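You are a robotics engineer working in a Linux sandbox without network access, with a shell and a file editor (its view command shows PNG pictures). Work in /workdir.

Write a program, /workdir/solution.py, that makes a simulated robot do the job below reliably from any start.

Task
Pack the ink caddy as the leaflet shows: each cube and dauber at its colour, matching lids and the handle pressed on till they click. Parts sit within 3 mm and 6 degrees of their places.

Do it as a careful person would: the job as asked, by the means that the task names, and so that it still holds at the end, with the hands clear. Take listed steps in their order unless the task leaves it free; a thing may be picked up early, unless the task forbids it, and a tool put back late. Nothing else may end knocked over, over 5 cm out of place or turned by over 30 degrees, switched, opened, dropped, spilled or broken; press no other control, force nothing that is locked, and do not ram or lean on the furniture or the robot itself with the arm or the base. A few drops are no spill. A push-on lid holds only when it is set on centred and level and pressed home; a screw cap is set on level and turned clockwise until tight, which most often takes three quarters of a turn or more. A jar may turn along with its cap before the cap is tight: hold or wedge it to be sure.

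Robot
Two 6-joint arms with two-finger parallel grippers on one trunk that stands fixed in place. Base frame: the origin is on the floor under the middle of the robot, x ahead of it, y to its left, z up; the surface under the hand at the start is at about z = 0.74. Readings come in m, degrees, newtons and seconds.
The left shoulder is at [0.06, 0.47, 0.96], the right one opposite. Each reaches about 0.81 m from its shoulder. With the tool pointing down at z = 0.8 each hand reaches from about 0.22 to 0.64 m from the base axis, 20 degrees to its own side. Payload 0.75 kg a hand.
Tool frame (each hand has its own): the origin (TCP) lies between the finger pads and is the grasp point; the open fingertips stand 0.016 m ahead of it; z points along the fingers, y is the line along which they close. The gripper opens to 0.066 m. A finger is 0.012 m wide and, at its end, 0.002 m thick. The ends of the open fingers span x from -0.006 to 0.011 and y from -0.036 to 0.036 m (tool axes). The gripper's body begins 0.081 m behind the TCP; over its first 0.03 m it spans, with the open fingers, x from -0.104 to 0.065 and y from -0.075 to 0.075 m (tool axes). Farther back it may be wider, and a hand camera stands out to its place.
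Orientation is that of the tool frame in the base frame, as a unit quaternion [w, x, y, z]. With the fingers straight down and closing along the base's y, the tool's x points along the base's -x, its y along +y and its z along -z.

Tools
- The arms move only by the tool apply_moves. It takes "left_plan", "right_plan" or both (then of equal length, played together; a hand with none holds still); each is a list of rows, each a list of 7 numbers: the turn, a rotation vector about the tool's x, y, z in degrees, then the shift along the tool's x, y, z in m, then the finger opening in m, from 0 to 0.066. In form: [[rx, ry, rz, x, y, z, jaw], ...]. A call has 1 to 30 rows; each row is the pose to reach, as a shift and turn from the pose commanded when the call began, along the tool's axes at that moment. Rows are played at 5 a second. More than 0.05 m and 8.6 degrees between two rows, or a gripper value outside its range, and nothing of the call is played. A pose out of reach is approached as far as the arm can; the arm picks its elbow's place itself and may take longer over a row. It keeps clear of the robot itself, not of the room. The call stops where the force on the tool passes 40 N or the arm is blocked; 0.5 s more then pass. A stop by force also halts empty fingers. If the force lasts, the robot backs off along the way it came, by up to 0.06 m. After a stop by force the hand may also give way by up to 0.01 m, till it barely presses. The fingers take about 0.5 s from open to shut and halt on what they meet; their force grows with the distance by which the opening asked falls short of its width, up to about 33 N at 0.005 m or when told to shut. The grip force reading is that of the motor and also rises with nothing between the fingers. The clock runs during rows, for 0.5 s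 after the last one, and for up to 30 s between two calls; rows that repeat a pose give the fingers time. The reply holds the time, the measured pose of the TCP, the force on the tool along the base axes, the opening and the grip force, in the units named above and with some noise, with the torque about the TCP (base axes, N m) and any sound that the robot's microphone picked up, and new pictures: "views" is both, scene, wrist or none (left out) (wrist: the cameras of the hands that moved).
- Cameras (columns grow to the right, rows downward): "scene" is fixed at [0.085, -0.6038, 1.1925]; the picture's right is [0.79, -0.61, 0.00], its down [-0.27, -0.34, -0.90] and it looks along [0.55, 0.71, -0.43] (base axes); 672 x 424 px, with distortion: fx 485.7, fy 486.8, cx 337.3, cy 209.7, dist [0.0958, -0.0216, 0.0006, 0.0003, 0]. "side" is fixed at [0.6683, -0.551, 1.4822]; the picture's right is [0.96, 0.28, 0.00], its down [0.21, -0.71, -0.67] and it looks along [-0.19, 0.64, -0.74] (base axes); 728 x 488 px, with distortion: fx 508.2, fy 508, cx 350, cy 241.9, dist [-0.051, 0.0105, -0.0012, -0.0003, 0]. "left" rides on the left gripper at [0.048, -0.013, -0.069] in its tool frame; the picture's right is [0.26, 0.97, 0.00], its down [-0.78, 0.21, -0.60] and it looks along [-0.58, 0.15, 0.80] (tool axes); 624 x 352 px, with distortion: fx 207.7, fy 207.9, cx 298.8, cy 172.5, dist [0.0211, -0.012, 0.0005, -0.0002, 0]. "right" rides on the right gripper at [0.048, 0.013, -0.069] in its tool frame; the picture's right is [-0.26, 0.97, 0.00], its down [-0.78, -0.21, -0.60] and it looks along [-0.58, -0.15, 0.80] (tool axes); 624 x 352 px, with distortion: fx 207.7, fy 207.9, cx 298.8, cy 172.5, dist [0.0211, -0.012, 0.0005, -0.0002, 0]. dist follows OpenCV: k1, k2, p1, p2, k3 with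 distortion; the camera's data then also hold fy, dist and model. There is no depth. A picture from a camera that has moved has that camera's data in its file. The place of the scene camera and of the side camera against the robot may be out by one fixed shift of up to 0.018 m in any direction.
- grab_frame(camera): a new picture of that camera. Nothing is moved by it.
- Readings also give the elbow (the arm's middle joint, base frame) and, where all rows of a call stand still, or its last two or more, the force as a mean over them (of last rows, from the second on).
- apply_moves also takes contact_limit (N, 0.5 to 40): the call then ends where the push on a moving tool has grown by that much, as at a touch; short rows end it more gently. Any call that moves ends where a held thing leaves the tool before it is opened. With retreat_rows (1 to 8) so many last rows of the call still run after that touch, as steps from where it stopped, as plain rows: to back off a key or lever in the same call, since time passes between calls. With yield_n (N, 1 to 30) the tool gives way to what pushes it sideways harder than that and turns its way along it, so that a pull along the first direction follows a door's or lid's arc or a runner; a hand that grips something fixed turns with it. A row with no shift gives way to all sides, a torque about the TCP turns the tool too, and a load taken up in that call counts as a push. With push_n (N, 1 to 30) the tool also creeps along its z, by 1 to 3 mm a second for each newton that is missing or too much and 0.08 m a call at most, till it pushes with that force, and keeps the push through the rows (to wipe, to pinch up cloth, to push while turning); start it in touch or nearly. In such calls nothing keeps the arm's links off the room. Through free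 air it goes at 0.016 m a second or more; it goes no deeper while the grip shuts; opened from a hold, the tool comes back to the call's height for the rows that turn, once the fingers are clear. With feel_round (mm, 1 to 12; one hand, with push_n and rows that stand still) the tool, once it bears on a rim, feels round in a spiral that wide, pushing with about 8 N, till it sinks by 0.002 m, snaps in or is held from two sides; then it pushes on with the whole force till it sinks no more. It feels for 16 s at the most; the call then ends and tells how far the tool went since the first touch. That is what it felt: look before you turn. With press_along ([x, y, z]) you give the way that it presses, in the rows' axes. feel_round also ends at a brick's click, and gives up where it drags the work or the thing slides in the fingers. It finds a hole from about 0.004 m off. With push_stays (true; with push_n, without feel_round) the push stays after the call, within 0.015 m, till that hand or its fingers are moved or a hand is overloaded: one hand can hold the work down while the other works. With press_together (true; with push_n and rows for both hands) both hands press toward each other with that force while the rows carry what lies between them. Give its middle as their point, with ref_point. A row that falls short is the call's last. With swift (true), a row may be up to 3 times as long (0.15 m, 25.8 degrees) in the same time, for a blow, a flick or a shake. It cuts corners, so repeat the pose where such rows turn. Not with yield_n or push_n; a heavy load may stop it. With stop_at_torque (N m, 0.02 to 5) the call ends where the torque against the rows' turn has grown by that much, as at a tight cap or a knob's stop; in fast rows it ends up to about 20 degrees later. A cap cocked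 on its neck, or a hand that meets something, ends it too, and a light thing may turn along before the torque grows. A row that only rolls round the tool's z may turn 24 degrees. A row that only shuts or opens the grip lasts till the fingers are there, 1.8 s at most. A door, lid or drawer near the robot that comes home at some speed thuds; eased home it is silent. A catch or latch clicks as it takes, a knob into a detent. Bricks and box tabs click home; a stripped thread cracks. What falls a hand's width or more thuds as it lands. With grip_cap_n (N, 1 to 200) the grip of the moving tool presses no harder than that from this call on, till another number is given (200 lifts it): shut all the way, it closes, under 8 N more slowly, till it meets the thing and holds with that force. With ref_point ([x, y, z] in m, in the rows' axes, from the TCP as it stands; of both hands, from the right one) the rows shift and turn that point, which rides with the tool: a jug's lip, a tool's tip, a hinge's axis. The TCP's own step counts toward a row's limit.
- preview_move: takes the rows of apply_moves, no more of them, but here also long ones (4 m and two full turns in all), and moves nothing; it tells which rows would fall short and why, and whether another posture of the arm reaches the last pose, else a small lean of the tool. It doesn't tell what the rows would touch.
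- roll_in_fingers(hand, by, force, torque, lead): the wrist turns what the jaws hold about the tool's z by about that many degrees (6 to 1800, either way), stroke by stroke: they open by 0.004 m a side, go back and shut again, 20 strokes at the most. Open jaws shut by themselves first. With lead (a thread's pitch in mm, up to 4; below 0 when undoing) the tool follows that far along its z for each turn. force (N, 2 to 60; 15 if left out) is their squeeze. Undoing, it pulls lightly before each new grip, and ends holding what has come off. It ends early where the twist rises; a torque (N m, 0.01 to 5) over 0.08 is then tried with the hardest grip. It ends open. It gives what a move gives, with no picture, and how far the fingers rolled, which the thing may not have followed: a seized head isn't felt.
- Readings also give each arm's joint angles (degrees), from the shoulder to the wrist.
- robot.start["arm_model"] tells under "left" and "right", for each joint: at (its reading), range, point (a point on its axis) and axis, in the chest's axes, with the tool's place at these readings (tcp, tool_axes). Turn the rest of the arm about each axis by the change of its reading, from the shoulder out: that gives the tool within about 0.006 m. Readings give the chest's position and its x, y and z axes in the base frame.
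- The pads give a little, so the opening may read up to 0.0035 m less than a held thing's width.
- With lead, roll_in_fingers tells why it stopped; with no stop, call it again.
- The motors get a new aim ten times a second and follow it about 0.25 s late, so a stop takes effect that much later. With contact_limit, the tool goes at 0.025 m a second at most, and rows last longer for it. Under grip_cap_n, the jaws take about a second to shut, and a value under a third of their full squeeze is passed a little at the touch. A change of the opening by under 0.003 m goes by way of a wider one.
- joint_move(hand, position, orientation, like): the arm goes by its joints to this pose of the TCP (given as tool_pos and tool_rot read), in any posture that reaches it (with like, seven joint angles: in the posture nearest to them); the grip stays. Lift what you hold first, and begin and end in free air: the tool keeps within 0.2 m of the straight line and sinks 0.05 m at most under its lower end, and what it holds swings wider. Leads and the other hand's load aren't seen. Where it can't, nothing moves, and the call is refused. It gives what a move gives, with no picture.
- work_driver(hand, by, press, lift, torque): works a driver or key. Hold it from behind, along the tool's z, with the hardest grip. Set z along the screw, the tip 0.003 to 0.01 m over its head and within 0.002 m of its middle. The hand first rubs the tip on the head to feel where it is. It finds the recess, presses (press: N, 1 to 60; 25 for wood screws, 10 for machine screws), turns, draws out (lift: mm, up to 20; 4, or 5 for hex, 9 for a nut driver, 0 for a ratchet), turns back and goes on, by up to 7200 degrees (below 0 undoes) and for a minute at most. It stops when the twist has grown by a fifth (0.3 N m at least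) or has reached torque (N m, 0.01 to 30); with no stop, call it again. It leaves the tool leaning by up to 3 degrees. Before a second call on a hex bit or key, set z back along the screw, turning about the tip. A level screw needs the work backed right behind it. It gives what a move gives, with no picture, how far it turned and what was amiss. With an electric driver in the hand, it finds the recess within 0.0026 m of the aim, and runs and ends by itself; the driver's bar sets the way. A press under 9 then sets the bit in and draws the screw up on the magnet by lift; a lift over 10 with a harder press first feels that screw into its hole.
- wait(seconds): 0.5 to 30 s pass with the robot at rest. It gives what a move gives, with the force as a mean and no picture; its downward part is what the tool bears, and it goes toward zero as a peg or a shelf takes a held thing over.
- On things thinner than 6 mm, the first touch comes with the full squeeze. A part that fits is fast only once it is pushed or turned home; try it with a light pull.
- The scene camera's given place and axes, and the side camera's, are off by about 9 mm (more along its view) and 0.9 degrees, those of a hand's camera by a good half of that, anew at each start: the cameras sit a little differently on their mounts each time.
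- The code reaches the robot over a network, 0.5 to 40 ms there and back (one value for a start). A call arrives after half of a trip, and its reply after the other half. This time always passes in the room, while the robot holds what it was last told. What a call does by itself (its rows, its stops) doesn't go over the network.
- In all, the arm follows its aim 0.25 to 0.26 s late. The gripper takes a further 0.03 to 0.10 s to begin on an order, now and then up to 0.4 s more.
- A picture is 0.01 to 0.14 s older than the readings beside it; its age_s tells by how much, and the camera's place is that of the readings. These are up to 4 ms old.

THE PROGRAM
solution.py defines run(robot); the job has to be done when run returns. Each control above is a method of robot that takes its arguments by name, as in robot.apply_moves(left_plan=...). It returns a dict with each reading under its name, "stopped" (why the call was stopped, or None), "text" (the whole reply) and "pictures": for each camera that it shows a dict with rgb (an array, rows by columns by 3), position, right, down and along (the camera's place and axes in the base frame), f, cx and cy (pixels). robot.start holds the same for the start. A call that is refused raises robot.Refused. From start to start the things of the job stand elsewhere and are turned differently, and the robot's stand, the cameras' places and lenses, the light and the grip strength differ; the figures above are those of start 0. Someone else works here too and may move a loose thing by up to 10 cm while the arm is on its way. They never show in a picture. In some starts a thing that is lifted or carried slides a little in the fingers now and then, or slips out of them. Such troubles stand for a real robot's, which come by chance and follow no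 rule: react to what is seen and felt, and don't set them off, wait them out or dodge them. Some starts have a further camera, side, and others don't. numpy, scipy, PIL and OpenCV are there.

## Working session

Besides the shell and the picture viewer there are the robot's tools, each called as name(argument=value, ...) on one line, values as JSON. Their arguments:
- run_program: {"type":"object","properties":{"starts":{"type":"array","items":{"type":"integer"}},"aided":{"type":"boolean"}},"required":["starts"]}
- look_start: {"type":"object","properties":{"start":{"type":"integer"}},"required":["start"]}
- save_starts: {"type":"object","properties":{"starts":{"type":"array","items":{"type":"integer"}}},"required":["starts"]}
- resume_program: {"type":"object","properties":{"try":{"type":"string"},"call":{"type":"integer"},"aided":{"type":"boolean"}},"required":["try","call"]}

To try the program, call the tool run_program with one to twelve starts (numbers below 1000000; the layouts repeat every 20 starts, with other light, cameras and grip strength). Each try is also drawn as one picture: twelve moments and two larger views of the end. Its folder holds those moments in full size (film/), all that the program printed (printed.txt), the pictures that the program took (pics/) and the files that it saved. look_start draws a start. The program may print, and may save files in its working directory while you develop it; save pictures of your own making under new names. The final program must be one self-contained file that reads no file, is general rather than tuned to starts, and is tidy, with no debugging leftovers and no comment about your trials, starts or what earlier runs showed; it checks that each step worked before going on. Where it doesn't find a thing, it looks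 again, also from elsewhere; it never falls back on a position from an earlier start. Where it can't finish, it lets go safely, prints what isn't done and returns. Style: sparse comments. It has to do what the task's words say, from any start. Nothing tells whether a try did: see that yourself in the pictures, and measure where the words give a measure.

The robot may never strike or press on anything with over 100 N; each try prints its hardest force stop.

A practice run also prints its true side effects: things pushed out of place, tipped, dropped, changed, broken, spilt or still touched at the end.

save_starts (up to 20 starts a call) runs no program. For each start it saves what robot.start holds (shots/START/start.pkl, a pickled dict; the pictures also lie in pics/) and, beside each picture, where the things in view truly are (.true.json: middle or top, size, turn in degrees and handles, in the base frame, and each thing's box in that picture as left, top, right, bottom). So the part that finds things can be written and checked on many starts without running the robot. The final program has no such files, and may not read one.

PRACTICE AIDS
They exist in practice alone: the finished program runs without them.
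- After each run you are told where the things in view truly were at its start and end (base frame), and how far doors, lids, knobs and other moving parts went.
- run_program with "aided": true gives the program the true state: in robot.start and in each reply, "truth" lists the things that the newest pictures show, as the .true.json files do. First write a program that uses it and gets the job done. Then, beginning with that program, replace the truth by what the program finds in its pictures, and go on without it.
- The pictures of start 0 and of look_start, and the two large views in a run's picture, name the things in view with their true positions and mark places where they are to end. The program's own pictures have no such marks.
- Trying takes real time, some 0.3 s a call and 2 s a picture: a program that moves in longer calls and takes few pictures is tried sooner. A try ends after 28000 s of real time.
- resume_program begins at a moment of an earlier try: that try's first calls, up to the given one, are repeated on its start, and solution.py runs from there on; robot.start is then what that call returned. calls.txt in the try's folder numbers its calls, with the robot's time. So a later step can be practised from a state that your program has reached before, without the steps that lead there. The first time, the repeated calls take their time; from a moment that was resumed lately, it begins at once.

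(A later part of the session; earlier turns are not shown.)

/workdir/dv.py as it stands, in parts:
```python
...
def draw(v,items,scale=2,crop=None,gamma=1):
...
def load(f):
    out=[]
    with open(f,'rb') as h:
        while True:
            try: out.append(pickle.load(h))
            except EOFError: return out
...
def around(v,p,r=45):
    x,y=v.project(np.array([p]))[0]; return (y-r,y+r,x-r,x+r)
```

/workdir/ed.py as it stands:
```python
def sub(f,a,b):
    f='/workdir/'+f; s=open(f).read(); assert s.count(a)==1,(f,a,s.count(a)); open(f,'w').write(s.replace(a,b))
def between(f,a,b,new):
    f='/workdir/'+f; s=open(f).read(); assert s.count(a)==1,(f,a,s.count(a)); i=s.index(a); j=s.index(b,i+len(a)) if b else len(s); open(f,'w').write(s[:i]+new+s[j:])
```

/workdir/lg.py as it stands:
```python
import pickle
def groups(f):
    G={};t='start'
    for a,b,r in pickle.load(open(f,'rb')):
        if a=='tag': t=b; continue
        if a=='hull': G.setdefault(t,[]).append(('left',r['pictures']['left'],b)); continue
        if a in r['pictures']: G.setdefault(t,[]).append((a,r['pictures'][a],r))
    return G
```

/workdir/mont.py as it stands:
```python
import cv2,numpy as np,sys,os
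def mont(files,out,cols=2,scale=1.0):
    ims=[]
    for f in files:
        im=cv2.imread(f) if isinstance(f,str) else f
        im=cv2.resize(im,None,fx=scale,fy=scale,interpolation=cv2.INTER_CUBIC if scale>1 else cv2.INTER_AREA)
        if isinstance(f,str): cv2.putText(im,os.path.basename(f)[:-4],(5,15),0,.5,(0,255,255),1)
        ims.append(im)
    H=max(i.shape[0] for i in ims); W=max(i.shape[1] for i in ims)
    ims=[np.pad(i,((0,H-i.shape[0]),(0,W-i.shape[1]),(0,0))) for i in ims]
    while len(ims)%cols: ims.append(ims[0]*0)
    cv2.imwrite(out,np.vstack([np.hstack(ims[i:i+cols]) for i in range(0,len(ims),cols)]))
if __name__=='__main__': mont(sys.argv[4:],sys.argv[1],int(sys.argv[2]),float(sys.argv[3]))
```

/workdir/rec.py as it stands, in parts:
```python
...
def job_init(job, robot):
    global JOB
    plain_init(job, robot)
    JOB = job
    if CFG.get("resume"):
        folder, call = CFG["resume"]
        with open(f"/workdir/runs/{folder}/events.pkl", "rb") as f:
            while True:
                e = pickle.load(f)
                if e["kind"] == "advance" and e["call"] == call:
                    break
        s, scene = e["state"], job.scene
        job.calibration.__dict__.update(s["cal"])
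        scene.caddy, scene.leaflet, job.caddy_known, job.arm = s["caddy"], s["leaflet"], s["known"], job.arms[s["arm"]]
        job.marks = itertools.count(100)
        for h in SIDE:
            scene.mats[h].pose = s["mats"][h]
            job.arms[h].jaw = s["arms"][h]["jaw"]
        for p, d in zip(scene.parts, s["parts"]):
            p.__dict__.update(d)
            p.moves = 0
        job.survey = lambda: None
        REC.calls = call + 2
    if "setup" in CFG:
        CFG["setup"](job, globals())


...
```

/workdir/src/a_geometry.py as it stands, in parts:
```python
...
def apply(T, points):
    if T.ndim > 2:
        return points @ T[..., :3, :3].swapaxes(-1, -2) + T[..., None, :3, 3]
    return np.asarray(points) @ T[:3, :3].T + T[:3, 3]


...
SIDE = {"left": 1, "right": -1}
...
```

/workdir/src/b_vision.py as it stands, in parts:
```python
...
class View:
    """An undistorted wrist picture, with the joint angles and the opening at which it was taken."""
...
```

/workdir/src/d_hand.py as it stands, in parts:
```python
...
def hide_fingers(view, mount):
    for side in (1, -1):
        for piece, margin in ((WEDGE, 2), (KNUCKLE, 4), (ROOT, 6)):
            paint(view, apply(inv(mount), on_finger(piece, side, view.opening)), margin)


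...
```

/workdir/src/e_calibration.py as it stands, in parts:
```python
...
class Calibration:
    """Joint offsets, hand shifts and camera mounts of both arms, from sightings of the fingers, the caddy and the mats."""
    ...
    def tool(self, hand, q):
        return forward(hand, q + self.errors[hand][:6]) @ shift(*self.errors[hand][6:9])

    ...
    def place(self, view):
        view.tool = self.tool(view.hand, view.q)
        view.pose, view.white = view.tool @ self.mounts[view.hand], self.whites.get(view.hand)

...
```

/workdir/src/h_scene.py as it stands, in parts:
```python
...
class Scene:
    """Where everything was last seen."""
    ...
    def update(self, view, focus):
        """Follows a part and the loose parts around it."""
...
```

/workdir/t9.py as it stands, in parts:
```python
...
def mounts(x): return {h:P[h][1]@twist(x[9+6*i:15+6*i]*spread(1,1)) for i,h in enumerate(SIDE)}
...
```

```bash
cd /workdir; cat > ev.py <<'EOF'
# offline loader: Run("022_start20").view(call) -> View, .scene(call) -> Scene as it was
from dv import *
from PIL import Image
import os
class Run:
    def __init__(s,folder):
        s.folder=f'/workdir/runs/{folder}'; s.events=load(s.folder+'/events.pkl')
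        s.looks={e['call']:e for e in s.events if e['kind']=='look'}
    def cal(s,e):
        c=Calibration(); c.__dict__.update(e['state']['cal']); return c
    def view(s,call,cal=None):
        e=s.looks[call]; base=f"{s.folder}/pics/{call:03d}_{e['hand']}"
        j=json.load(open(base+'.json')); j['rgb']=np.array(Image.open(base+'.png').convert('RGB'))
        v=View(j,e['hand'],e['q'],e['opening']); c=cal or s.cal(e); c.place(v); hide_fingers(v,c.mounts[v.hand]); v.call=call; return v
    def scene(s,call):
        st=next(e for e in s.events if e['call']>=call)['state']; sc=Scene(); sc.caddy,sc.leaflet=st['caddy'],st['leaflet']
        for h in SIDE: sc.mats[h].pose=st['mats'][h]
        for p,d in zip(sc.parts,st['parts']): p.__dict__.update(d)
        return sc
    def truth(s,call): return s.looks[call]['truth']
def part_of(sc,name): return next(p for p in sc.parts if str(p)==name)
def tile(ims,cols):
    h=max(i.shape[0] for i in ims); w=max(i.shape[1] for i in ims); rows=-(-len(ims)//cols); out=np.zeros((rows*h,cols*w,3),np.uint8)
    for k,i in enumerate(ims): out[k//cols*h:k//cols*h+i.shape[0],k%cols*w:k%cols*w+i.shape[1]]=i
    return out
def label(im,t): cv2.putText(im,str(t),(3,14),0,.5,(0,255,255),1,cv2.LINE_AA); return im
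EOF
cat runs/022_start20/pics/220_left.json; echo; ls runs/022_start20/pics | head -8
python - <<'EOF'
from ev import *
r=Run('022_start20'); ims=[]
for c in (167,171,175,179,181,188,216,220,224,226,236,246):
    v=r.view(c); sc=r.scene(c+1); p=part_of(sc,'purple cube'); t=r.truth(c).get('purple cube')
    print(c,t)
    T=p.pose
    if c==188:
        a=r.looks[c]['state']['arms']['left']; T=v.tool@a['hold']
    ims.append(label(draw(v,[(p.edges,T)],3,around(v,apply(T,.01*Z),60),.7),c))
cv2.imwrite('v/a.png',tile(ims,4))
EOF
```

```text
{"position": [0.3084, -0.0148, 0.8503], "right": [0.2274, -0.9702, -0.0845], "down": [-0.6466, -0.2154, 0.7319], "along": [-0.7281, -0.1118, -0.6763], "f": 207.7, "cx": 298.8, "cy": 172.5, "fy": 207.9, "dist": [0.0211, -0.012, 0.0005, -0.0002, 0], "model": "radial", "age_s": 0.037}
000_left.json
000_left.png
000_right.json
000_right.png
000_scene.json
000_scene.png
000_side.json
000_side.pngTraceback (most recent call last):
  File "<stdin>", line 4, in <module>
  File "/workdir/ev.py", line 13, in view
    j=json.load(open(base+'.json')); j['rgb']=np.array(Image.open(base+'.png').convert('RGB'))
                ~~~~^^^^^^^^^^^^^^
FileNotFoundError: [Errno 2] No such file or directory: '/workdir/runs/022_start20/pics/167_left.json'
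```

View /workdir/v/a.png

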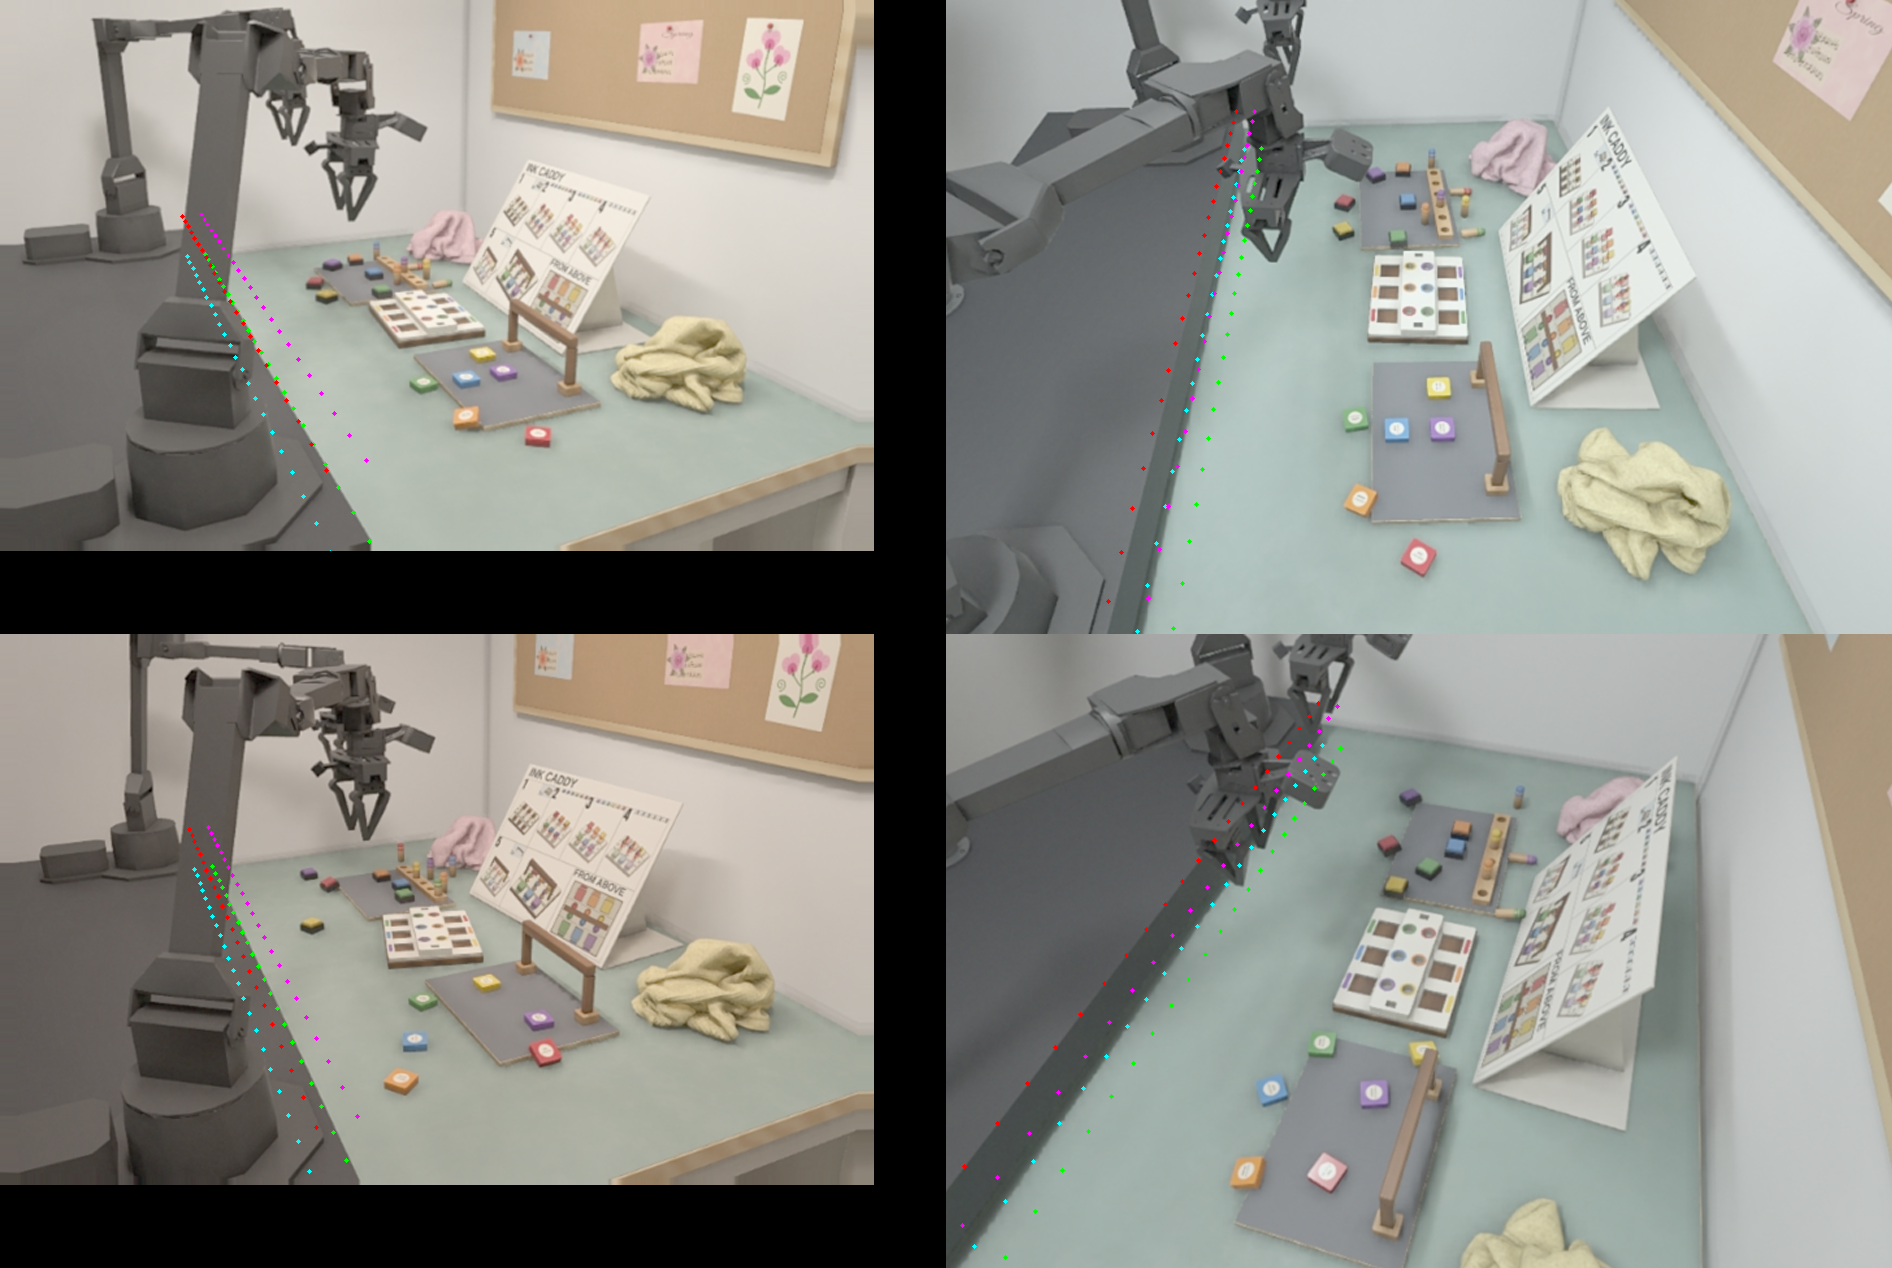

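```bash
cd /workdir; ls runs/022_start20/pics | grep png | tr '\n' ' '; echo; ls runs/022_start23/pics | grep png | tr '\n' ' '; ls runs/022_start20; du -sh runs/022*; head -20 runs/022_start20/calls.txt | cut -c1-200; df -h /workdir
```

```text
000_left.png 000_right.png 000_scene.png 000_side.png 004_left.png 007_right.png 010_left.png 012_left.png 017_right.png 019_right.png 022_right.png 024_right.png 027_right.png 029_right.png 032_right.png 034_right.png 038_left.png 041_left.png 043_left.png 046_left.png 048_left.png 051_left.png 054_left.png 068_left.png 070_left.png 074_right.png 077_right.png 081_left.png 086_left.png 088_left.png 095_left.png 105_left.png 107_left.png 110_left.png 117_left.png 126_left.png 128_left.png 130_left.png 137_left.png 145_left.png 149_left.png 153_left.png 155_left.png 162_left.png 171_left.png 173_left.png 175_left.png 182_left.png 191_left.png 193_left.png 198_left.png 202_left.png 206_left.png 211_left.png 213_left.png 220_left.png 227_left.png 233_left.png 240_left.png 242_left.png 246_right.png 248_right.png 251_left.png 256_left.png 260_left.png 262_left.png 270_left.png 272_left.png 281_left.png 283_left.png 291_left.png 295_left.png 
000_left.png 000_right.png 000_scene.png 000_side.png 004_left.png 007_right.png 010_left.png 012_left.png 017_right.png 019_right.png 022_right.png 024_right.png 027_right.png 029_right.png 032_right.png 034_right.png 038_left.png 041_left.png 043_left.png 046_left.png 048_left.png 051_left.png 054_left.png 065_left.png 067_left.png 071_right.png 074_right.png 078_left.png 080_left.png 089_left.png 100_left.png 103_left.png 105_left.png 113_left.png 121_left.png 123_left.png 125_left.png 132_left.png 143_left.png 146_left.png 148_left.png 154_left.png 162_left.png 164_left.png 167_left.png 173_left.png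 184_left.png 187_left.png 189_left.png 196_left.png 207_left.png 212_right.png 220_right.png 222_right.png 225_left.png 227_left.png 231_right.png 233_right.png 239_right.png 247_right.png 249_right.png 251_right.png 258_right.png 268_right.png 270_right.png 272_right.png 280_right.png 289_right.png 291_right.png 294_right.png 300_right.png 307_right.png 309_right.png 311_right.png 318_right.png 325_right.png 327_right.png 329_right.png 336_right.png 346_right.png 351_left.png 353_left.png 360_left.png 370_left.png 373_left.png 375_left.png 382_left.png 387_left.png 394_left.png 397_left.png 399_left.png 406_left.png 416_left.png 418_left.png 421_left.png 427_left.png 437_left.png 439_left.png 441_left.png 449_left.png 456_left.png 458_left.png 466_left.png 474_left.png 478_left.png 480_left.png 482_left.png 484_left.png 486_left.png 491_left.png 493_left.png 499_left.png 508_left.png 510_left.png 512_left.png 515_left.png 517_left.png 519_left.png 523_left.png 525_left.png 527_left.png 529_left.png 531_left.png 535_left.png 537_left.png 539_left.png 542_left.png 544_left.png 548_left.png 550_left.png 552_left.png 554_left.png 556_left.png 560_left.png 562_left.png 564_left.png 566_left.png 571_left.png 573_left.png 575_left.png 577_left.png 579_left.png 583_left.png 585_left.png 587_left.png 589_left.png 593_left.png 595_left.png 597_left.png 600_left.png calls.txt
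events.pkl
film
film.png
log.txt
pics
printed.txt
solution.py
25M	runs/022_start20
48M	runs/022_start23
51M	runs/022_start35
1 0.8 s joint_move
2 1.6 s joint_move
3 4.2 s apply_moves
4 4.2 s grab_frame
5 8.8 s apply_moves
6 8.9 s grab_frame
7 14.6 s apply_moves
8 14.6 s grab_frame
9 18.7 s apply_moves
10 18.8 s grab_frame
11 24.9 s apply_moves
12 31.4 s apply_moves
13 31.5 s grab_frame
14 36.1 s apply_moves
15 36.1 s grab_frame
16 42.9 s apply_moves
17 43.0 s grab_frame
18 46.4 s apply_moves
19 46.4 s grab_frame
20 49.0 s apply_moves
Filesystem      Size  Used Avail Use% Mounted on
/dev/vda        252G  3.4G   78G   5% /
```

```bash
cd /workdir; python - <<'EOF'
from ed import *
sub('ev.py',"if e['kind']=='look'}\n","""if e['kind']=='look'}
        grabs=[int(l.split()[0]) for l in open(s.folder+'/calls.txt') if 'grab_frame' in l]
        pics=sorted((f for f in glob.glob(s.folder+'/pics/*.png') if not os.path.basename(f).startswith('000')),key=lambda f:int(os.path.basename(f).split('_')[0]))
        s.pics={c:f[:-4] for c,f in zip(grabs[::-1],pics[::-1])}
""")
sub('ev.py','''base=f"{s.folder}/pics/{call:03d}_{e['hand']}"''','''base=s.pics[call]; assert base.endswith(e['hand'])''')
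EOF
python - <<'EOF'
from ev import *
r=Run('022_start20'); ims=[]
for c in (167,171,175,179,181,188,216,220,224,226,236,246):
    v=r.view(c); sc=r.scene(c+1); p=part_of(sc,'purple cube'); t=r.truth(c).get('purple cube')
    if c in (167,216): print(c,t)
    T=p.pose
    if c==188:
        a=r.looks[c]['state']['arms']['left']; T=v.tool@a['hold']
    ims.append(label(draw(v,[(p.edges,T)],3,around(v,apply(T,.01*Z),60),.7),c))
cv2.imwrite('v/a.png',tile(ims,4))
EOF
```

```text
167 {'name': 'purple ink cube', 'centre': [0.408, 0.459, 0.755], 'size': [0.033, 0.033, 0.02], 'yaw': 40.0, 'tilt': 23, 'foot_top_z': [0.74, 0.771]}
216 {'name': 'purple ink cube', 'centre': [0.355, 0.308, 0.75], 'size': [0.033, 0.033, 0.02], 'yaw': 115.0, 'tilt': 0, 'foot_top_z': [0.74, 0.76]}
```

View /workdir/v/a.png

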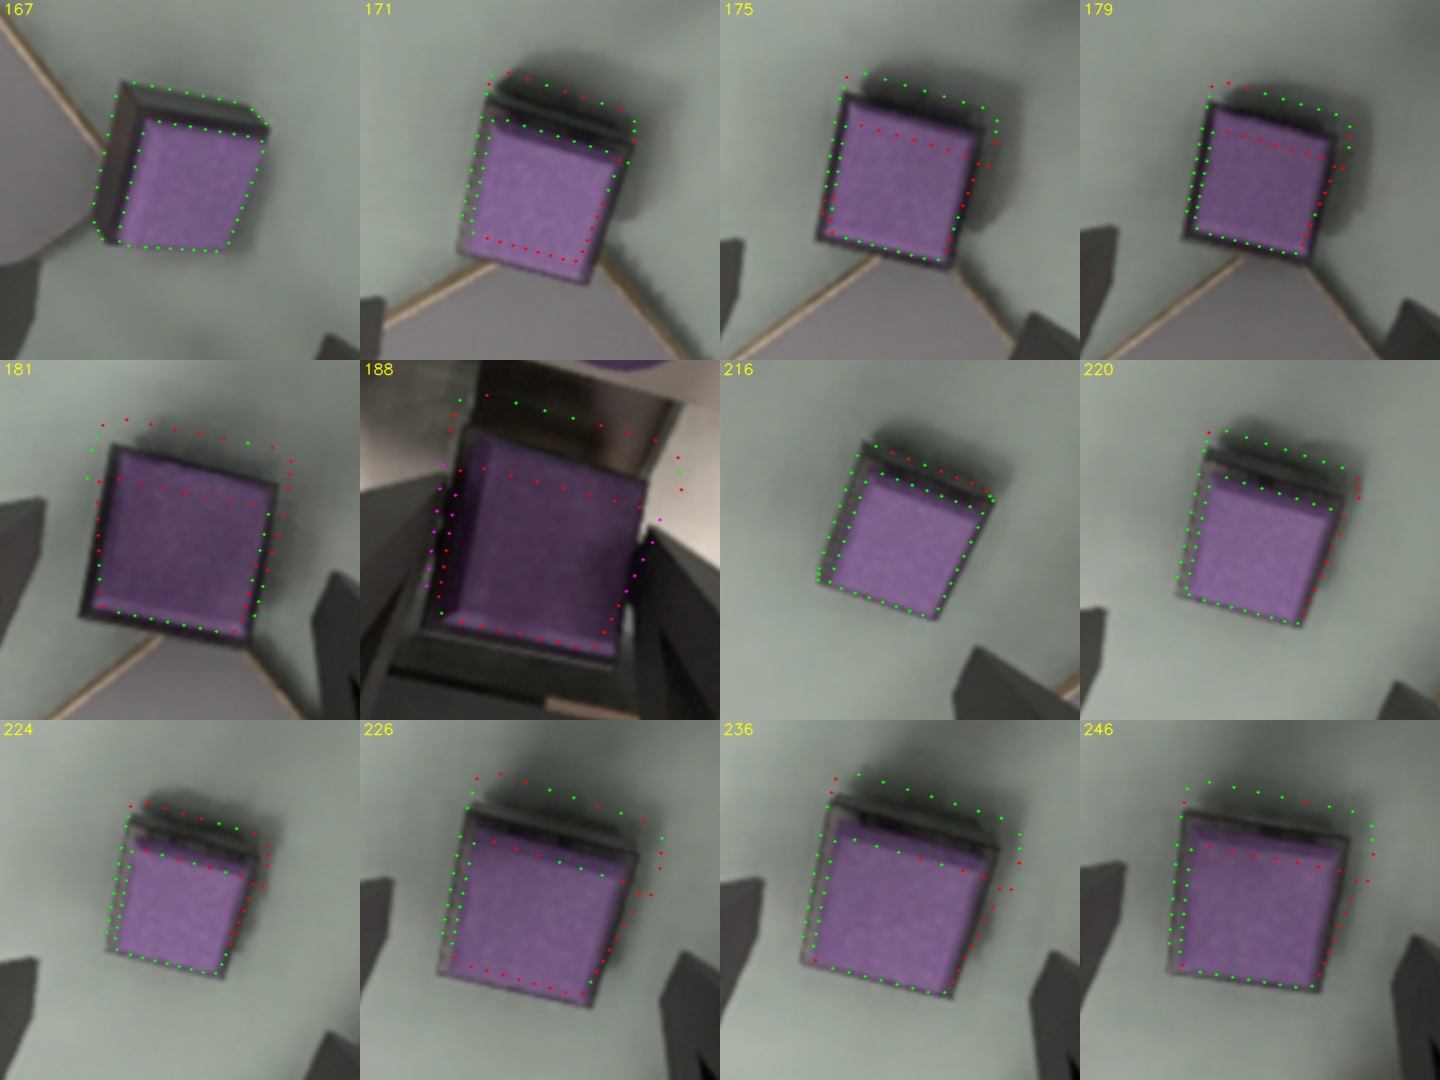

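```bash
cd /workdir; awk '$1>=130 && $1<=420' runs/022_start23/log.txt | grep -v "advance\|settled\|follow_caddy" | cut -c1-150 | sed 's/  */ /g' | head -150
```

```text
 130 287.7 53 work [ 0.8 -0.1 3.4][ 4.7 -4.9 0.1] [-1.4, 2.4, 8.7]
 131 291.1 53 work [-3.1 -2.8 1. ][-0.8 0.7 0.1] [-10.7, 15.3, 20.7]
 135 295.7 53 fit seated 0.86 35 [-0.2 -0.1 0.8][ 1.1 1.2 -0.4]
 135 295.7 53 seated True err [ 2.7 -5.9 0. ] tilt 0/0
 135 295.7 53 move blue cube left pitch 7.5 open 46 from [504.1 339.7 759.6] tilt 0 lean 7 PACK lean 7
 137 300.3 54 update [-0.3 -0.2 -0.2][ 0. -0.1 0.3] err [ 6.8 -7.2 0.4] tilt 0/0 []
 139 302.4 54 close 0.82 [-0.4 -0.1 -0.1][-0. -0.1 -0.2] err [ 6.4 -7.1 0.4] tilt 0/0
 141 305.2 54 work miss [-1.7 0.6 0.3] [2.0, -1.3, 2.8]
 142 306.8 54 gripped 0.0319
 145 314.3 54 fit check_hold 0.73 27 [-0.8 -0. 1. ][-0.3 0.3 0.2]
 150 320.5 54 work [-0.5 -0.4 3.1][ 4.7 -4.7 0.3] [0.1, -1.8, 7.7]
 151 323.9 54 work [-4.2 -3.5 0.5][-0.7 0.7 0.4] [-7.9, 10.4, 16.9]
 155 328.7 55 fit seated 0.81 31 [ 0.5 -0.2 0.3][-1. 1. -0.2]
 155 328.7 55 seated True err [ 1.5 -5.7 0. ] tilt 0/0
 155 328.7 55 move purple cube left pitch 7.5 open 46 from [418.5 384.1 750.6] tilt 0 lean 7 PACK lean 7
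 157 335.6 55 update [-0.4 -0.5 0. ][ 0. -0. 0.] err [ 7.3 -5.6 0.7] tilt 0/0 []
 159 337.6 55 close 0.86 [ 0.1 0.2 -0.1][ 0. -0. 0.] err [ 7.3 -5.4 0.6] tilt 0/0
 161 340.4 56 work miss [-0.8 0.6 -0.8] [0.7, 0.0, 3.0]
 162 342.0 56 gripped 0.0318
 166 352.1 56 fit check_hold 0.65 24 [-0.6 0. 0.5][-0.2 0.5 0.8]
 171 358.1 56 work [ 0. -0.2 3.7][ 4.5 -4.6 -0. ] [-3.0, 5.3, 5.0]
 172 361.5 56 work [-3.8 -3.1 1. ][-0.7 0.8 -0.1] [-7.8, 11.2, 20.4]
 176 366.7 56 fit seated 0.90 37 [-0.3 0.1 1.3][-0.2 1. -0.4]
 176 366.7 56 seated True err [ 3. -4.6 0. ] tilt 0/0
 182 383.3 57 work miss [-1. 0.2 -0.6] [3.3, 4.8, 12.0]
 183 386.9 57 work miss [ 2.5 -11.6 1.6] [-3.0, 18.1, 3.3]
 187 393.4 57 fit sight_caddy 0.91 195 [-4.6 -0.8 0.9][-0.2 0. 2.4]
 189 397.0 57 fit sight_caddy 0.94 147 [ 0.2 -0.4 1. ][0.1 0. 0.1]
 192 409.3 57 fit sight_caddy 0.92 180 [-0.4 0. 0.6][-0.1 -0. -0.3]
 194 412.9 57 fit sight_caddy 0.96 151 [ 0.3 -0.3 0.8][-0.3 -0.1 0.1]
 194 412.9 60 solve 32 rms [0.3 0.2 0.2 1. 1.7 1. ] max [0.9 0.6 0.7 3.4 6.2 3.1]
 194 412.9 60 caddy [326.3 -3.7 740. ][ 0. 0. -15.1] {'name': 'weighted ink caddy', 'centre': [0.325, 0.001, 0.756], 'size': [0.2, 0.164, 
 194 412.9 60 move red lid right pitch 15.0 open 46 from [ 532.3 -298.8 755.6] tilt 0 lean 15 PACK lean 15
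 197 425.9 61 update [ 0.1 0.9 -1.1][-0. 0.1 -0.2] err [-1.6 -5.9 0.6] tilt 0/0 []
 199 428.1 61 close 0.76 [-0. 0.3 0.1][-0. 0. 0.5] err [-1.6 -5.7 0.6] tilt 0/0
 201 430.9 61 work miss [-1.1 0.7 -0.4] [0.8, 0.3, 2.1]
 202 432.0 61 gripped 0.0321
 205 439.5 61 fit check_hold 0.97 36 [ 0.2 -0.2 0.2][-0.1 0.2 0.4]
 207 442.7 61 work [-0.9 0.1 2. ][ 0.1 0.1 -0.1] [1.0, 0.8, 9.4]
 208 444.2 61 HEARD snap STOP None
 208 444.2 61 work [-0.8 0.4 0.8][ 0.1 0.1 -0.1] [5.6, 6.1, 18.1]
 212 448.6 61 fit seated 0.97 48 [-0.6 -0.7 1.3][ 0.5 -0.1 -0.9]
 212 448.6 61 seated True err [ 1.3 -4. -1.5] tilt 0/0
 212 448.6 62 move orange lid right pitch 0.0 open 46 from [ 487.3 -359. 753.9] tilt 21 lean 17 PACK lean 0
 214 453.9 62 update [ 0.7 -0.1 -1.5][ 2.9 -7.4 0.2] err [-2.4 -4.6 -0.7] tilt 29/21 []
 216 456.2 62 close 0.67 [-1.2 -0.6 1. ][-2.6 7.1 0.9] err [-2.5 -5.6 -0.1] tilt 22/21
 218 459.4 63 work miss [-1.8 1.5 -1.4] [1.2, -0.7, 1.9]
 219 460.6 63 gripped 0.0322
 222 468.5 63 fit check_hold 0.81 29 [-0.5 -0. 1. ][-0.1 -0.7 -0.2]
 227 474.4 63 HEARD snap STOP None
 227 474.4 63 work [-0.3 -0.5 1.5][ 0.2 -0. -0. ] [-1.8, -3.8, 13.8]
 228 476.0 63 work [-0. -0.6 1.2][-0. -0.1 0.1] [0.8, 1.8, 24.5]
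 232 480.6 63 fit seated 0.97 48 [ 0.5 -0.2 1.7][ 0.7 -0.1 -0.4]
 232 480.6 63 seated True err [ 0.3 -3.7 -1.5] tilt 0/0
 232 480.6 63 move yellow lid right pitch 15.0 open 46 from [ 549. -135.5 755.6] tilt 0 lean 15 PACK lean 15
 234 487.5 64 update [-1. 1.8 -0.6][-0. 0. -0.3] err [ 0.4 -5.4 1. ] tilt 0/0 []
 236 489.6 64 close 0.95 [-0.1 -0. -0.6][-0.1 0. 0. ] err [ 0.3 -5.4 0.4] tilt 0/0
 238 492.5 64 work miss [1.3 1.9 2. ] [-3.0, -2.8, 2.9]
 239 493.6 64 gripped 0.0322
 243 503.4 64 fit check_hold 0.86 32 [ 0.8 -0.2 2.4][-0.8 0.2 0.2]
 247 508.5 64 work [0.9 1. 1.7][-0. 0. 0.2] [-3.2, -6.9, 8.5]
 248 510.1 64 HEARD snap STOP None
 248 510.1 64 work [-0.1 1.1 0.3][0.2 0.3 0.2] [0.2, -0.1, 15.4]
 252 514.6 64 fit seated 0.97 48 [-0.7 -0.6 1.3][ 0.2 -0.2 -0.4]
 252 514.6 65 seated True err [ 2.3 -3. -1.5] tilt 0/0
 252 514.6 65 move green lid right pitch 15.0 open 46 from [ 465.4 -120.5 755.3] tilt 0 lean 15 PACK lean 15
 254 519.1 65 update [ 0.2 1.7 -0.2][-0. 0. 0.1] []
 256 521.0 65 close 0.48 [ 0.1 0.2 -0.2][-0. 0.1 -0. ] 
 258 523.8 65 work miss [-0.9 1. -0.9] [-5.0, -4.9, 2.9]
 259 524.9 65 gripped 0.0322
 262 531.6 65 fit check_hold 0.81 30 [-0.2 -0.1 0.9][-0. 0.1 -0. ]
 264 534.4 66 HEARD snap STOP None
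 264 534.4 66 work [0. 0.2 0.7][ 0. -0.1 -0. ] [-1.0, -1.2, 8.9]
 265 536.0 66 work [-0.6 0.5 0.6][-0. -0. 0.] [7.9, 9.8, 19.6]
 269 540.5 66 fit seated 0.91 46 [-0.6 0.1 1. ][ 0.3 -0.1 0.2]
 269 540.5 66 seated True 
 269 540.5 66 move blue lid right pitch 7.5 open 46 from [ 337.8 -230.3 747.3] tilt 0 lean 7 PACK lean 7
 271 545.2 66 update [-0.2 0.4 -0.3][ 0. -0. 0.3] []
 273 547.1 66 close 0.94 [-0.1 -0. -0.8][-0. 0. -0.2] 
 275 549.8 66 work miss [ 1.2 0.5 -1.7] [-3.1, -2.1, 2.2]
 276 551.0 66 gripped 0.0324
 279 558.0 67 fit check_hold 0.82 30 [ 0. -0. 0.2][ 0.2 -0.8 -0.1]
 281 561.1 67 work [1.3 0.2 2.3][-0. -0.1 -0.1] [-5.7, -13.6, 8.0]
 282 562.6 67 HEARD snap STOP None
 282 562.6 67 work [0.8 0.1 0.9][-0.2 0.4 -0.1] [-4.9, -8.3, 18.0]
 286 567.2 67 fit seated 0.97 49 [-0.4 0.6 1.1][ 0.1 -0.7 -0.2]
 286 567.2 67 seated True 
 286 567.2 67 move purple lid right pitch 15.0 open 46 from [ 527.1 -219.5 754.6] tilt 0 lean 15 PACK lean 15
 288 572.3 67 update [-0.1 -0.1 0.2][-0. -0. 0.4] []
 290 574.1 68 close 0.55 [ 0. 0. -0.3][-0. 0. -0.1] 
 292 576.9 68 work miss [-1.5 -0.7 -0.5] [0.6, 0.9, 3.1]
 293 578.1 68 gripped 0.0324
 296 586.0 68 fit check_hold 0.82 30 [ 0.8 -0.2 1. ][-0.7 -0.1 0.5]
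 301 591.9 68 work [-0.1 0.4 1.7][-0.1 -0.2 0.1] [0.2, -0.2, 8.5]
 302 593.5 68 HEARD snap STOP None
 302 593.5 68 work [-0.5 0.7 0.5][-0.1 -0.2 0.2] [7.3, 12.4, 19.9]
 304 596.3 68 HEARD pop STOP None
 306 598.1 68 fit seated 0.96 48 [-0.5 -0.1 2.1][0.9 0.1 0.6]
 306 598.1 68 seated True 
 306 598.1 69 move red dauber left pitch 15.0 open 29 from [605.3 381.5 773.1] tilt 0 lean 15 PACK lean 15
 310 611.2 70 update [ 0.4 0.4 -0.6][-0. -0. 0.] err [ 7.8 -8.2 -0.5] tilt 0/0 []
 312 613.3 70 close 0.66 [-0. 0.2 -0. ][ 0. 0. -0.] err [ 7.8 -8. -0.5] tilt 0/0
 314 616.0 70 work miss [-1.2 1.4 0.1] [1.1, -0.3, 2.8]
 315 617.2 70 gripped 0.0147
 319 626.4 70 fit check_hold 0.56 14 [ 1. -0.2 0.3][-0.6 -1.1 -0. ]
 324 631.7 70 work [-0.3 0.4 10. ][-0. 0.1 -0. ] [0.2, -0.4, 4.1]
 325 633.7 70 work [-0.5 0.4 1.3][ 0.2 -0.4 -0.1] [2.8, -4.9, 3.8]
 329 638.1 70 fit seated 0.44 13 [ 0.2 -0.5 -0.7][-0.6 -0. -0. ]
 329 638.1 70 seated True err [ 0.9 -5.7 0. ] tilt 0/0
 329 638.1 71 move orange dauber left pitch 22.5 open 29 from [651. 200.9 764.1] tilt 0 lean 23 PACK lean 23
 331 643.8 72 update [-0.2 0.8 -0.8][ 0.2 0. -0. ] err [ 6. -9.3 -0.7] tilt 0/0 []
 333 645.7 72 close 0.58 [ 2. -0.2 -0.2][-0. -0. 0.] err [ 7.8 -10. -0.9] tilt 0/0
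 335 648.5 72 work miss [ 2.1 -1.9 2.5] [-5.3, 2.2, 2.6]
 336 649.6 72 gripped 0.0145
 340 658.9 72 fit check_hold 0.41 12 [0. 0.3 0.2][-0.1 -0.8 0. ]
 342 662.0 72 work [-0.5 -0.1 10.1][ 0.2 -0.1 -0. ] [-0.6, 1.7, 6.0]
 345 664.5 72 fit check_hold 0.46 14 [-0.6 0.1 0.2][0.1 0.6 0. ]
 347 667.3 72 work [-0.3 -0.5 9.3][-0.1 -0.2 -0. ] [2.0, -1.9, 3.3]
 348 669.0 72 work [-1.4 -0.2 -0.8][-0. 0. -0.] [2.7, -1.9, 5.1]
 352 673.4 72 fit seated 0.38 11 [ 0.3 -0.9 -0.2][ 0.6 -0.2 -0. ]
 352 673.4 72 seated True err [ 1. -4.3 0. ] tilt 0/0
 352 673.4 73 move yellow dauber left pitch 22.5 open 29 from [666.3 284.3 763. ] tilt 0 lean 23 PACK lean 23
 354 680.3 74 update [ 0.7 -1.4 -0.3][-0. -0. -0.] err [ 7.6 -9.2 -1.4] tilt 0/0 []
 356 682.3 74 close 0.76 [0.1 0.3 0.4][-0. -0. 0.] err [ 7.8 -9. -1. ] tilt 0/0
 358 685.1 74 work miss [-1. 0.4 -0.2] [1.2, -1.0, 2.0]
 359 686.3 74 gripped 0.0146
 363 696.5 74 fit check_hold 0.48 12 [0.8 0.2 0.9][ 0. -0.4 -0. ]
 368 702.3 74 work [ 2.9 1.5 10. ][-0.1 -0.6 0. ] [-0.8, -1.2, 2.4]
 369 704.0 74 work [ 0.7 0.2 -0.2][-0.3 -0.2 0.2] [0.3, -4.6, 4.0]
 373 708.0 74 fit seated 0.42 13 [-0.4 -0.6 -0.1][-0.2 -0.1 0. ]
 373 708.0 74 seated True err [ 2.4 -4.7 0. ] tilt 0/0
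 373 708.0 75 move green dauber left pitch 22.5 open 29 from [652.5 244.3 763.8] tilt 0 lean 23 PACK lean 23
 375 715.0 76 update [ 0.4 0.6 -0.4][ 0. -0. 0.] err [ 6. -9.2 -0.5] tilt 0/0 []
 377 716.9 76 close 0.52 [ 0.2 -0. -0. ][ 0.1 -0. 0. ] err [ 6.1 -9.3 -0.6] tilt 0/0
 379 719.6 76 work miss [-2.4 1.3 -2.1] [-0.6, 0.3, 1.3]
 380 720.8 76 gripped 0.0146
 383 728.5 76 fit check_hold 0.35 8 [ 0.4 0.1 -0.1][ 0.1 -0.7 0. ]
 388 734.3 76 work [ 0.1 -0.8 8. ][-0.1 -0.2 0.1] [1.8, -0.6, 2.6]
 389 736.3 76 work [ 0.3 -0.8 -1. ][-0.1 -0.1 -0. ] [-0.2, 1.4, 6.9]
 393 741.1 76 fit seated 0.52 14 [-0.1 -0.8 -0.5][ 0.2 -0.4 -0. ]
 393 741.1 76 seated True err [ 2.4 -6.2 0. ] tilt 0/0
 393 741.1 80 move blue dauber left pitch 105.0 open 29 from [663.3 435.3 746.1] tilt 94 lean 11 to [340. 324. 747.8] tilt 90 lean 15
 395 752.0 81 update [-0.1 0.1 -1.4][ 1.3 -1.7 -0. ] err [ 9. -9.1 -1. ] tilt 92/90 []
 397 753.9 81 close 0.70 [ 0.8 -0.4 -0.1][-0.4 -2.5 -0. ] err [ 8.9 -9.3 -0.8] tilt 90/90
 399 756.9 81 work miss [-0.5 -1.1 -1.5] [1.4, 0.0, 6.2]
 400 758.0 81 gripped 0.0147
 404 767.4 81 fit check_hold 0.74 17 [-0.4 0.1 0.4][ 0.1 0.1 -0. ]
 406 770.4 81 work miss [-0.8 0.6 0.6] [0.7, 2.3, 12.4]
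 409 774.8 86 move blue dauber left pitch 52.5 open 29 from [340. 300. 747.8] tilt 90 lean -37 to [340. 300. 740.] tilt 0 lean 53
 411 785.2 87 update [ 3.1 -0.7 -3.6][ 0.3 2.5 -0. ] err [ 6.1 -4.4 -4.4] tilt 92/90 []
```

```bash
cd /workdir; awk '$1>=409' runs/022_start23/log.txt | grep -v "advance\|settled\|follow_caddy" | cut -c1-130 | sed 's/  */ /g' | head -32; echo ......; grep -n "SETBACK\|seated\|gripped\|move \|caddy \[" runs/022_start35/log.txt | cut -c1-125 | sed 's/  */ /g' | head -70
```

```text
 409 774.8 86 move blue dauber left pitch 52.5 open 29 from [340. 300. 747.8] tilt 90 lean -37 to [340. 300. 740.] tilt 0 
 411 785.2 87 update [ 3.1 -0.7 -3.6][ 0.3 2.5 -0. ] err [ 6.1 -4.4 -4.4] tilt 92/90 []
 413 787.1 87 close 0.75 [-0.9 -0. 0.6][ 0.2 -0.4 -0. ] err [ 6. -5. -3.3] tilt 92/90
 415 789.8 87 work miss [0.5 0.6 1.7] [-4.4, 5.0, 8.1]
 416 791.0 87 gripped 0.0145
 420 802.4 87 fit check_hold 0.50 14 [-1.3 0.2 -0.3][-0. -1.4 -0. ]
 422 805.4 87 work miss [ 0.1 -0.3 1.2] [-6.4, 1.3, 9.1]
 425 809.3 88 move blue dauber left pitch 7.5 open 29 from [340. 300. 764.] tilt 0 lean 7 PACK lean 7
 428 818.3 89 update LOST [0. 0. 0.][0. 0. 0.] err [ 3. -7. 0.] tilt 0/0 []
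 428 818.3 89 SETBACK things are not as they were last seen
 438 835.7 90 found blue dauber [342.6 302.3 763.6] err [ 5.6 -4.7 -0.4] tilt 0/0
 438 835.7 91 move blue dauber left pitch 7.5 open 29 from [342.6 302.3 763.6] tilt 0 lean 7 PACK lean 7
 440 840.2 92 update LOST [0. 0. 0.][0. 0. 0.] err [ 5.6 -4.7 -0.4] tilt 0/0 []
 440 840.2 92 SETBACK things are not as they were last seen
 442 843.5 93 move purple dauber left pitch 15.0 open 29 from [575.6 315.8 772.7] tilt 0 lean 15 PACK lean 15
 444 848.2 93 update [ 0.1 0.7 -0.2][-0. -0.1 -0. ] err [ 6.8 -7.5 -0.4] tilt 0/0 []
 446 850.1 93 close 0.57 [-0.1 -0.1 0.1][-0. -0. 0.] err [ 6.7 -7.6 -0.4] tilt 0/0
 448 852.9 93 work miss [-0.5 -0.7 -0.4] [1.8, -0.6, 1.7]
 449 854.0 93 gripped 0.0146
 452 862.3 93 fit check_hold 0.39 10 [0.5 0. 0.4][ 0.1 -0. 0. ]
 456 867.1 94 work [ 0.9 -1.3 9. ][-0.1 -0.1 -0.3] [0.8, -0.1, 3.8]
 457 869.1 94 work [ 0.3 -0.8 -1.1][ 0.1 -0.1 -0.1] [1.8, 0.8, 8.4]
 461 874.1 94 fit seated 0.60 18 [-0.3 -0.3 -0.6][ 0.2 -0.4 0. ]
 461 874.1 94 seated True err [ 2. -4.8 0. ] tilt 0/0
 469 890.3 96 found blue dauber [342.9 302.5 763.3] err [ 5.9 -4.5 -0.7] tilt 0/0
 469 890.3 97 move blue dauber left pitch 7.5 open 29 from [342.9 302.5 763.3] tilt 0 lean 7 PACK lean 7
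 471 895.2 97 update LOST [0. 0. 0.][0. 0. 0.] err [ 5.9 -4.5 -0.7] tilt 0/0 []
 471 895.2 97 SETBACK things are not as they were last seen
 481 912.7 99 found blue dauber [342.7 303. 762.9] err [ 5.7 -4. -1.1] tilt 0/0
 481 912.7 102 move blue dauber left pitch 7.5 open 29 from [342.7 303. 762.9] tilt 0 lean 7 PACK lean 7
 483 918.5 102 update LOST [0. 0. 0.][0. 0. 0.] err [ 5.7 -4. -1.1] tilt 0/0 []
 483 918.5 102 SETBACK things are not as they were last seen
......
7: 15 34.2 4 caddy [521. 12.5 740. ][ 0. 0. 85.2] {'name': 'weighted ink caddy', 'centre': [0.518, 0.014, 0.756
39: 60 155.4 40 caddy [316.1 14.6 740. ][ 0. 0. 85.9] {'name': 'weighted ink caddy', 'centre': [0.313, 0.016, 0.75
40: 60 155.4 40 move red cube left pitch 7.5 open 46 from [453.3 277.1 760.1] tilt 0 lean 8 PACK lean 7
44: 68 174.3 41 gripped 0.0319
51: 79 193.7 42 SETBACK the caddy is not where it was
58: 90 219.6 45 caddy [312.3 18.8 740. ][ 0. 0. 87.9] {'name': 'weighted ink caddy', 'centre': [0.309, 0.02, 0.756
59: 90 219.6 45 move red cube left pitch 7.5 open 46 from [366. 72.3 763.1] tilt 2 lean 6 PACK lean 7
63: 98 240.9 46 gripped 0.0319
94: 142 307.8 48 SETBACK it doesn't go in
98: 151 324.4 51 move red cube left pitch 7.5 open 46 from [340. 300. 750.] tilt 0 lean 7 PACK lean 7
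102: 158 332.4 52 gripped 0.0316
109: 171 353.6 52 SETBACK the caddy is not where it was
116: 182 379.6 56 caddy [306.2 24.2 740. ][ 0. 0. 91.1] {'name': 'weighted ink caddy', 'centre': [0.303, 0.025, 0.7
117: 182 379.6 56 move orange cube left pitch 7.5 open 46 from [410.9 444.1 750.4] tilt 0 lean 7 PACK lean 7
121: 190 399.3 57 gripped 0.0319
128: 202 421.4 57 SETBACK the caddy is not where it was
135: 213 447.2 61 caddy [301.9 28.8 740. ][ 0. 0. 92.5] {'name': 'weighted ink caddy', 'centre': [0.298, 0.03, 0.75
136: 213 447.2 61 move orange cube left pitch 7.5 open 46 from [353. 31. 763.7] tilt 1 lean 7 PACK lean 7
140: 221 469.1 62 gripped 0.032
149: 233 487.0 62 SETBACK the caddy is not where it was
156: 244 512.8 68 caddy [297.5 34. 740. ][ 0. 0. 93.6] {'name': 'weighted ink caddy', 'centre': [0.294, 0.035, 0.7
157: 244 512.8 68 move orange cube left pitch 7.5 open 46 from [349.7 36.8 763.3] tilt 2 lean 6 PACK lean 7
161: 252 536.6 69 gripped 0.0316
168: 263 553.1 69 fit seated 0.74 30 [-0.1 -0.3 0.8][ 1. -0.8 -0.4]
169: 263 553.1 69 seated True err [ 2.3 -1.5 0. ] tilt 0/0
181: 281 604.8 79 caddy [325.4 6.7 740. ][ 0. 0. 98.6] {'name': 'weighted ink caddy', 'centre': [0.322, 0.008, 0.7
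182: 281 604.8 79 move yellow cube left pitch 15.0 open 46 from [474. 206.5 758.9] tilt 0 lean 15 PACK lean 15
186: 288 619.6 80 gripped 0.0319
193: 301 641.0 80 SETBACK the caddy is not where it was
200: 312 667.4 85 caddy [321. 12. 740.][ 0. 0. 98.9] {'name': 'weighted ink caddy', 'centre': [0.318, 0.013, 0.756]
201: 312 667.4 85 move yellow cube right pitch 7.5 open 46 from [379.6 -35.3 767.1] tilt 1 lean 7 PACK lean 7
205: 319 682.4 86 gripped 0.0317
212: 331 700.3 86 SETBACK the caddy is not where it was
219: 342 725.7 93 caddy [317.8 7.6 740. ][ 0. 0. 97.] {'name': 'weighted ink caddy', 'centre': [0.314, 0.009, 0.756]
220: 342 725.7 93 move yellow cube right pitch 7.5 open 46 from [377.9 -40.6 765.9] tilt 1 lean 6 PACK lean 7
224: 350 750.5 94 gripped 0.0321
241: 374 786.1 95 SETBACK the caddy is not where it was
250: 392 827.9 105 caddy [314.8 3.4 740. ][ 0. 0. 95.] {'name': 'weighted ink caddy', 'centre': [0.312, 0.005, 0.756]
251: 392 827.9 105 move green cube left pitch 7.5 open 46 from [539.3 206.3 758.8] tilt 0 lean 7 PACK lean 7
255: 399 846.7 106 gripped 0.0318
262: 413 870.3 106 fit seated 0.80 34 [-0. 0.7 0.6][ 1.7 0.6 -0.3]
263: 413 870.3 106 seated True err [ 3.6 -1.1 0. ] tilt 0/0
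265: 413 870.3 107 move blue cube left pitch 7.5 open 46 from [510.8 294.1 758.7] tilt 0 lean 8 PACK lean 7
269: 420 881.5 107 gripped 0.0319
276: 433 903.9 108 fit seated 0.81 35 [-0.3 0.2 0.3][1.2 0.7 0.7]
277: 433 903.9 108 seated True err [ 3. -1.1 0. ] tilt 0/0
279: 433 903.9 108 move purple cube left pitch 7.5 open 46 from [459.3 355.9 758.7] tilt 0 lean 8 PACK lean 7
283: 440 915.8 109 gripped 0.032
290: 454 940.0 109 fit seated 0.86 35 [-0.2 -0.6 0.6][ 1. -0.8 0.3]
291: 454 940.0 109 seated True err [ 2.2 -1.3 0. ] tilt 0/0
293: 454 940.0 113 SETBACK no way to take it
296: 458 951.8 116 SETBACK no way to take it
299: 462 960.4 120 SETBACK no way to take it
302: 466 969.5 125 SETBACK no way to take it
304: 468 977.1 125 move yellow cube right pitch 7.5 open 46 from [ 340. -300. 750.] tilt 0 lean 7 PACK lean 7
308: 476 991.4 126 gripped 0.0321
315: 486 1010.2 127 SETBACK the caddy is not where it was
322: 497 1036.3 133 caddy [305.2 7.5 740. ][ 0. 0. 91.1] {'name': 'weighted ink caddy', 'centre': [0.302, 0.009, 0.7
323: 497 1036.3 133 move yellow cube right pitch 7.5 open 46 from [357.2 -47.1 764.1] tilt 1 lean 7 PACK lean 7
327: 505 1059.9 134 gripped 0.0318
334: 517 1076.3 134 SETBACK the caddy is not where it was
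343: 535 1118.6 148 caddy [302.8 5.1 740. ][ 0. 0. 89.9] {'name': 'weighted ink caddy', 'centre': [0.3, 0.006, 0.756
344: 535 1118.6 148 move yellow cube right pitch 7.5 open 46 from [ 340. -300. 750.] tilt 0 lean 7 PACK lean 7
348: 543 1144.3 149 gripped 0.032
355: 553 1162.8 149 SETBACK the caddy is not where it was
362: 564 1189.7 162 caddy [299.9 1.9 740. ][ 0. 0. 88.4] {'name': 'weighted ink caddy', 'centre': [0.297, 0.003, 0.7
363: 564 1189.7 162 move yellow cube right pitch 7.5 open 46 from [349.3 -55.1 763.9] tilt 1 lean 7 PACK lean 7
367: 572 1218.9 163 gripped 0.0317
384: 598 1257.1 164 SETBACK the caddy is not where it was
391: 609 1284.1 176 caddy [296.5 -1.7 740. ][ 0. 0. 86.7] {'name': 'weighted ink caddy', 'centre': [0.293, -0.001, 0.
```

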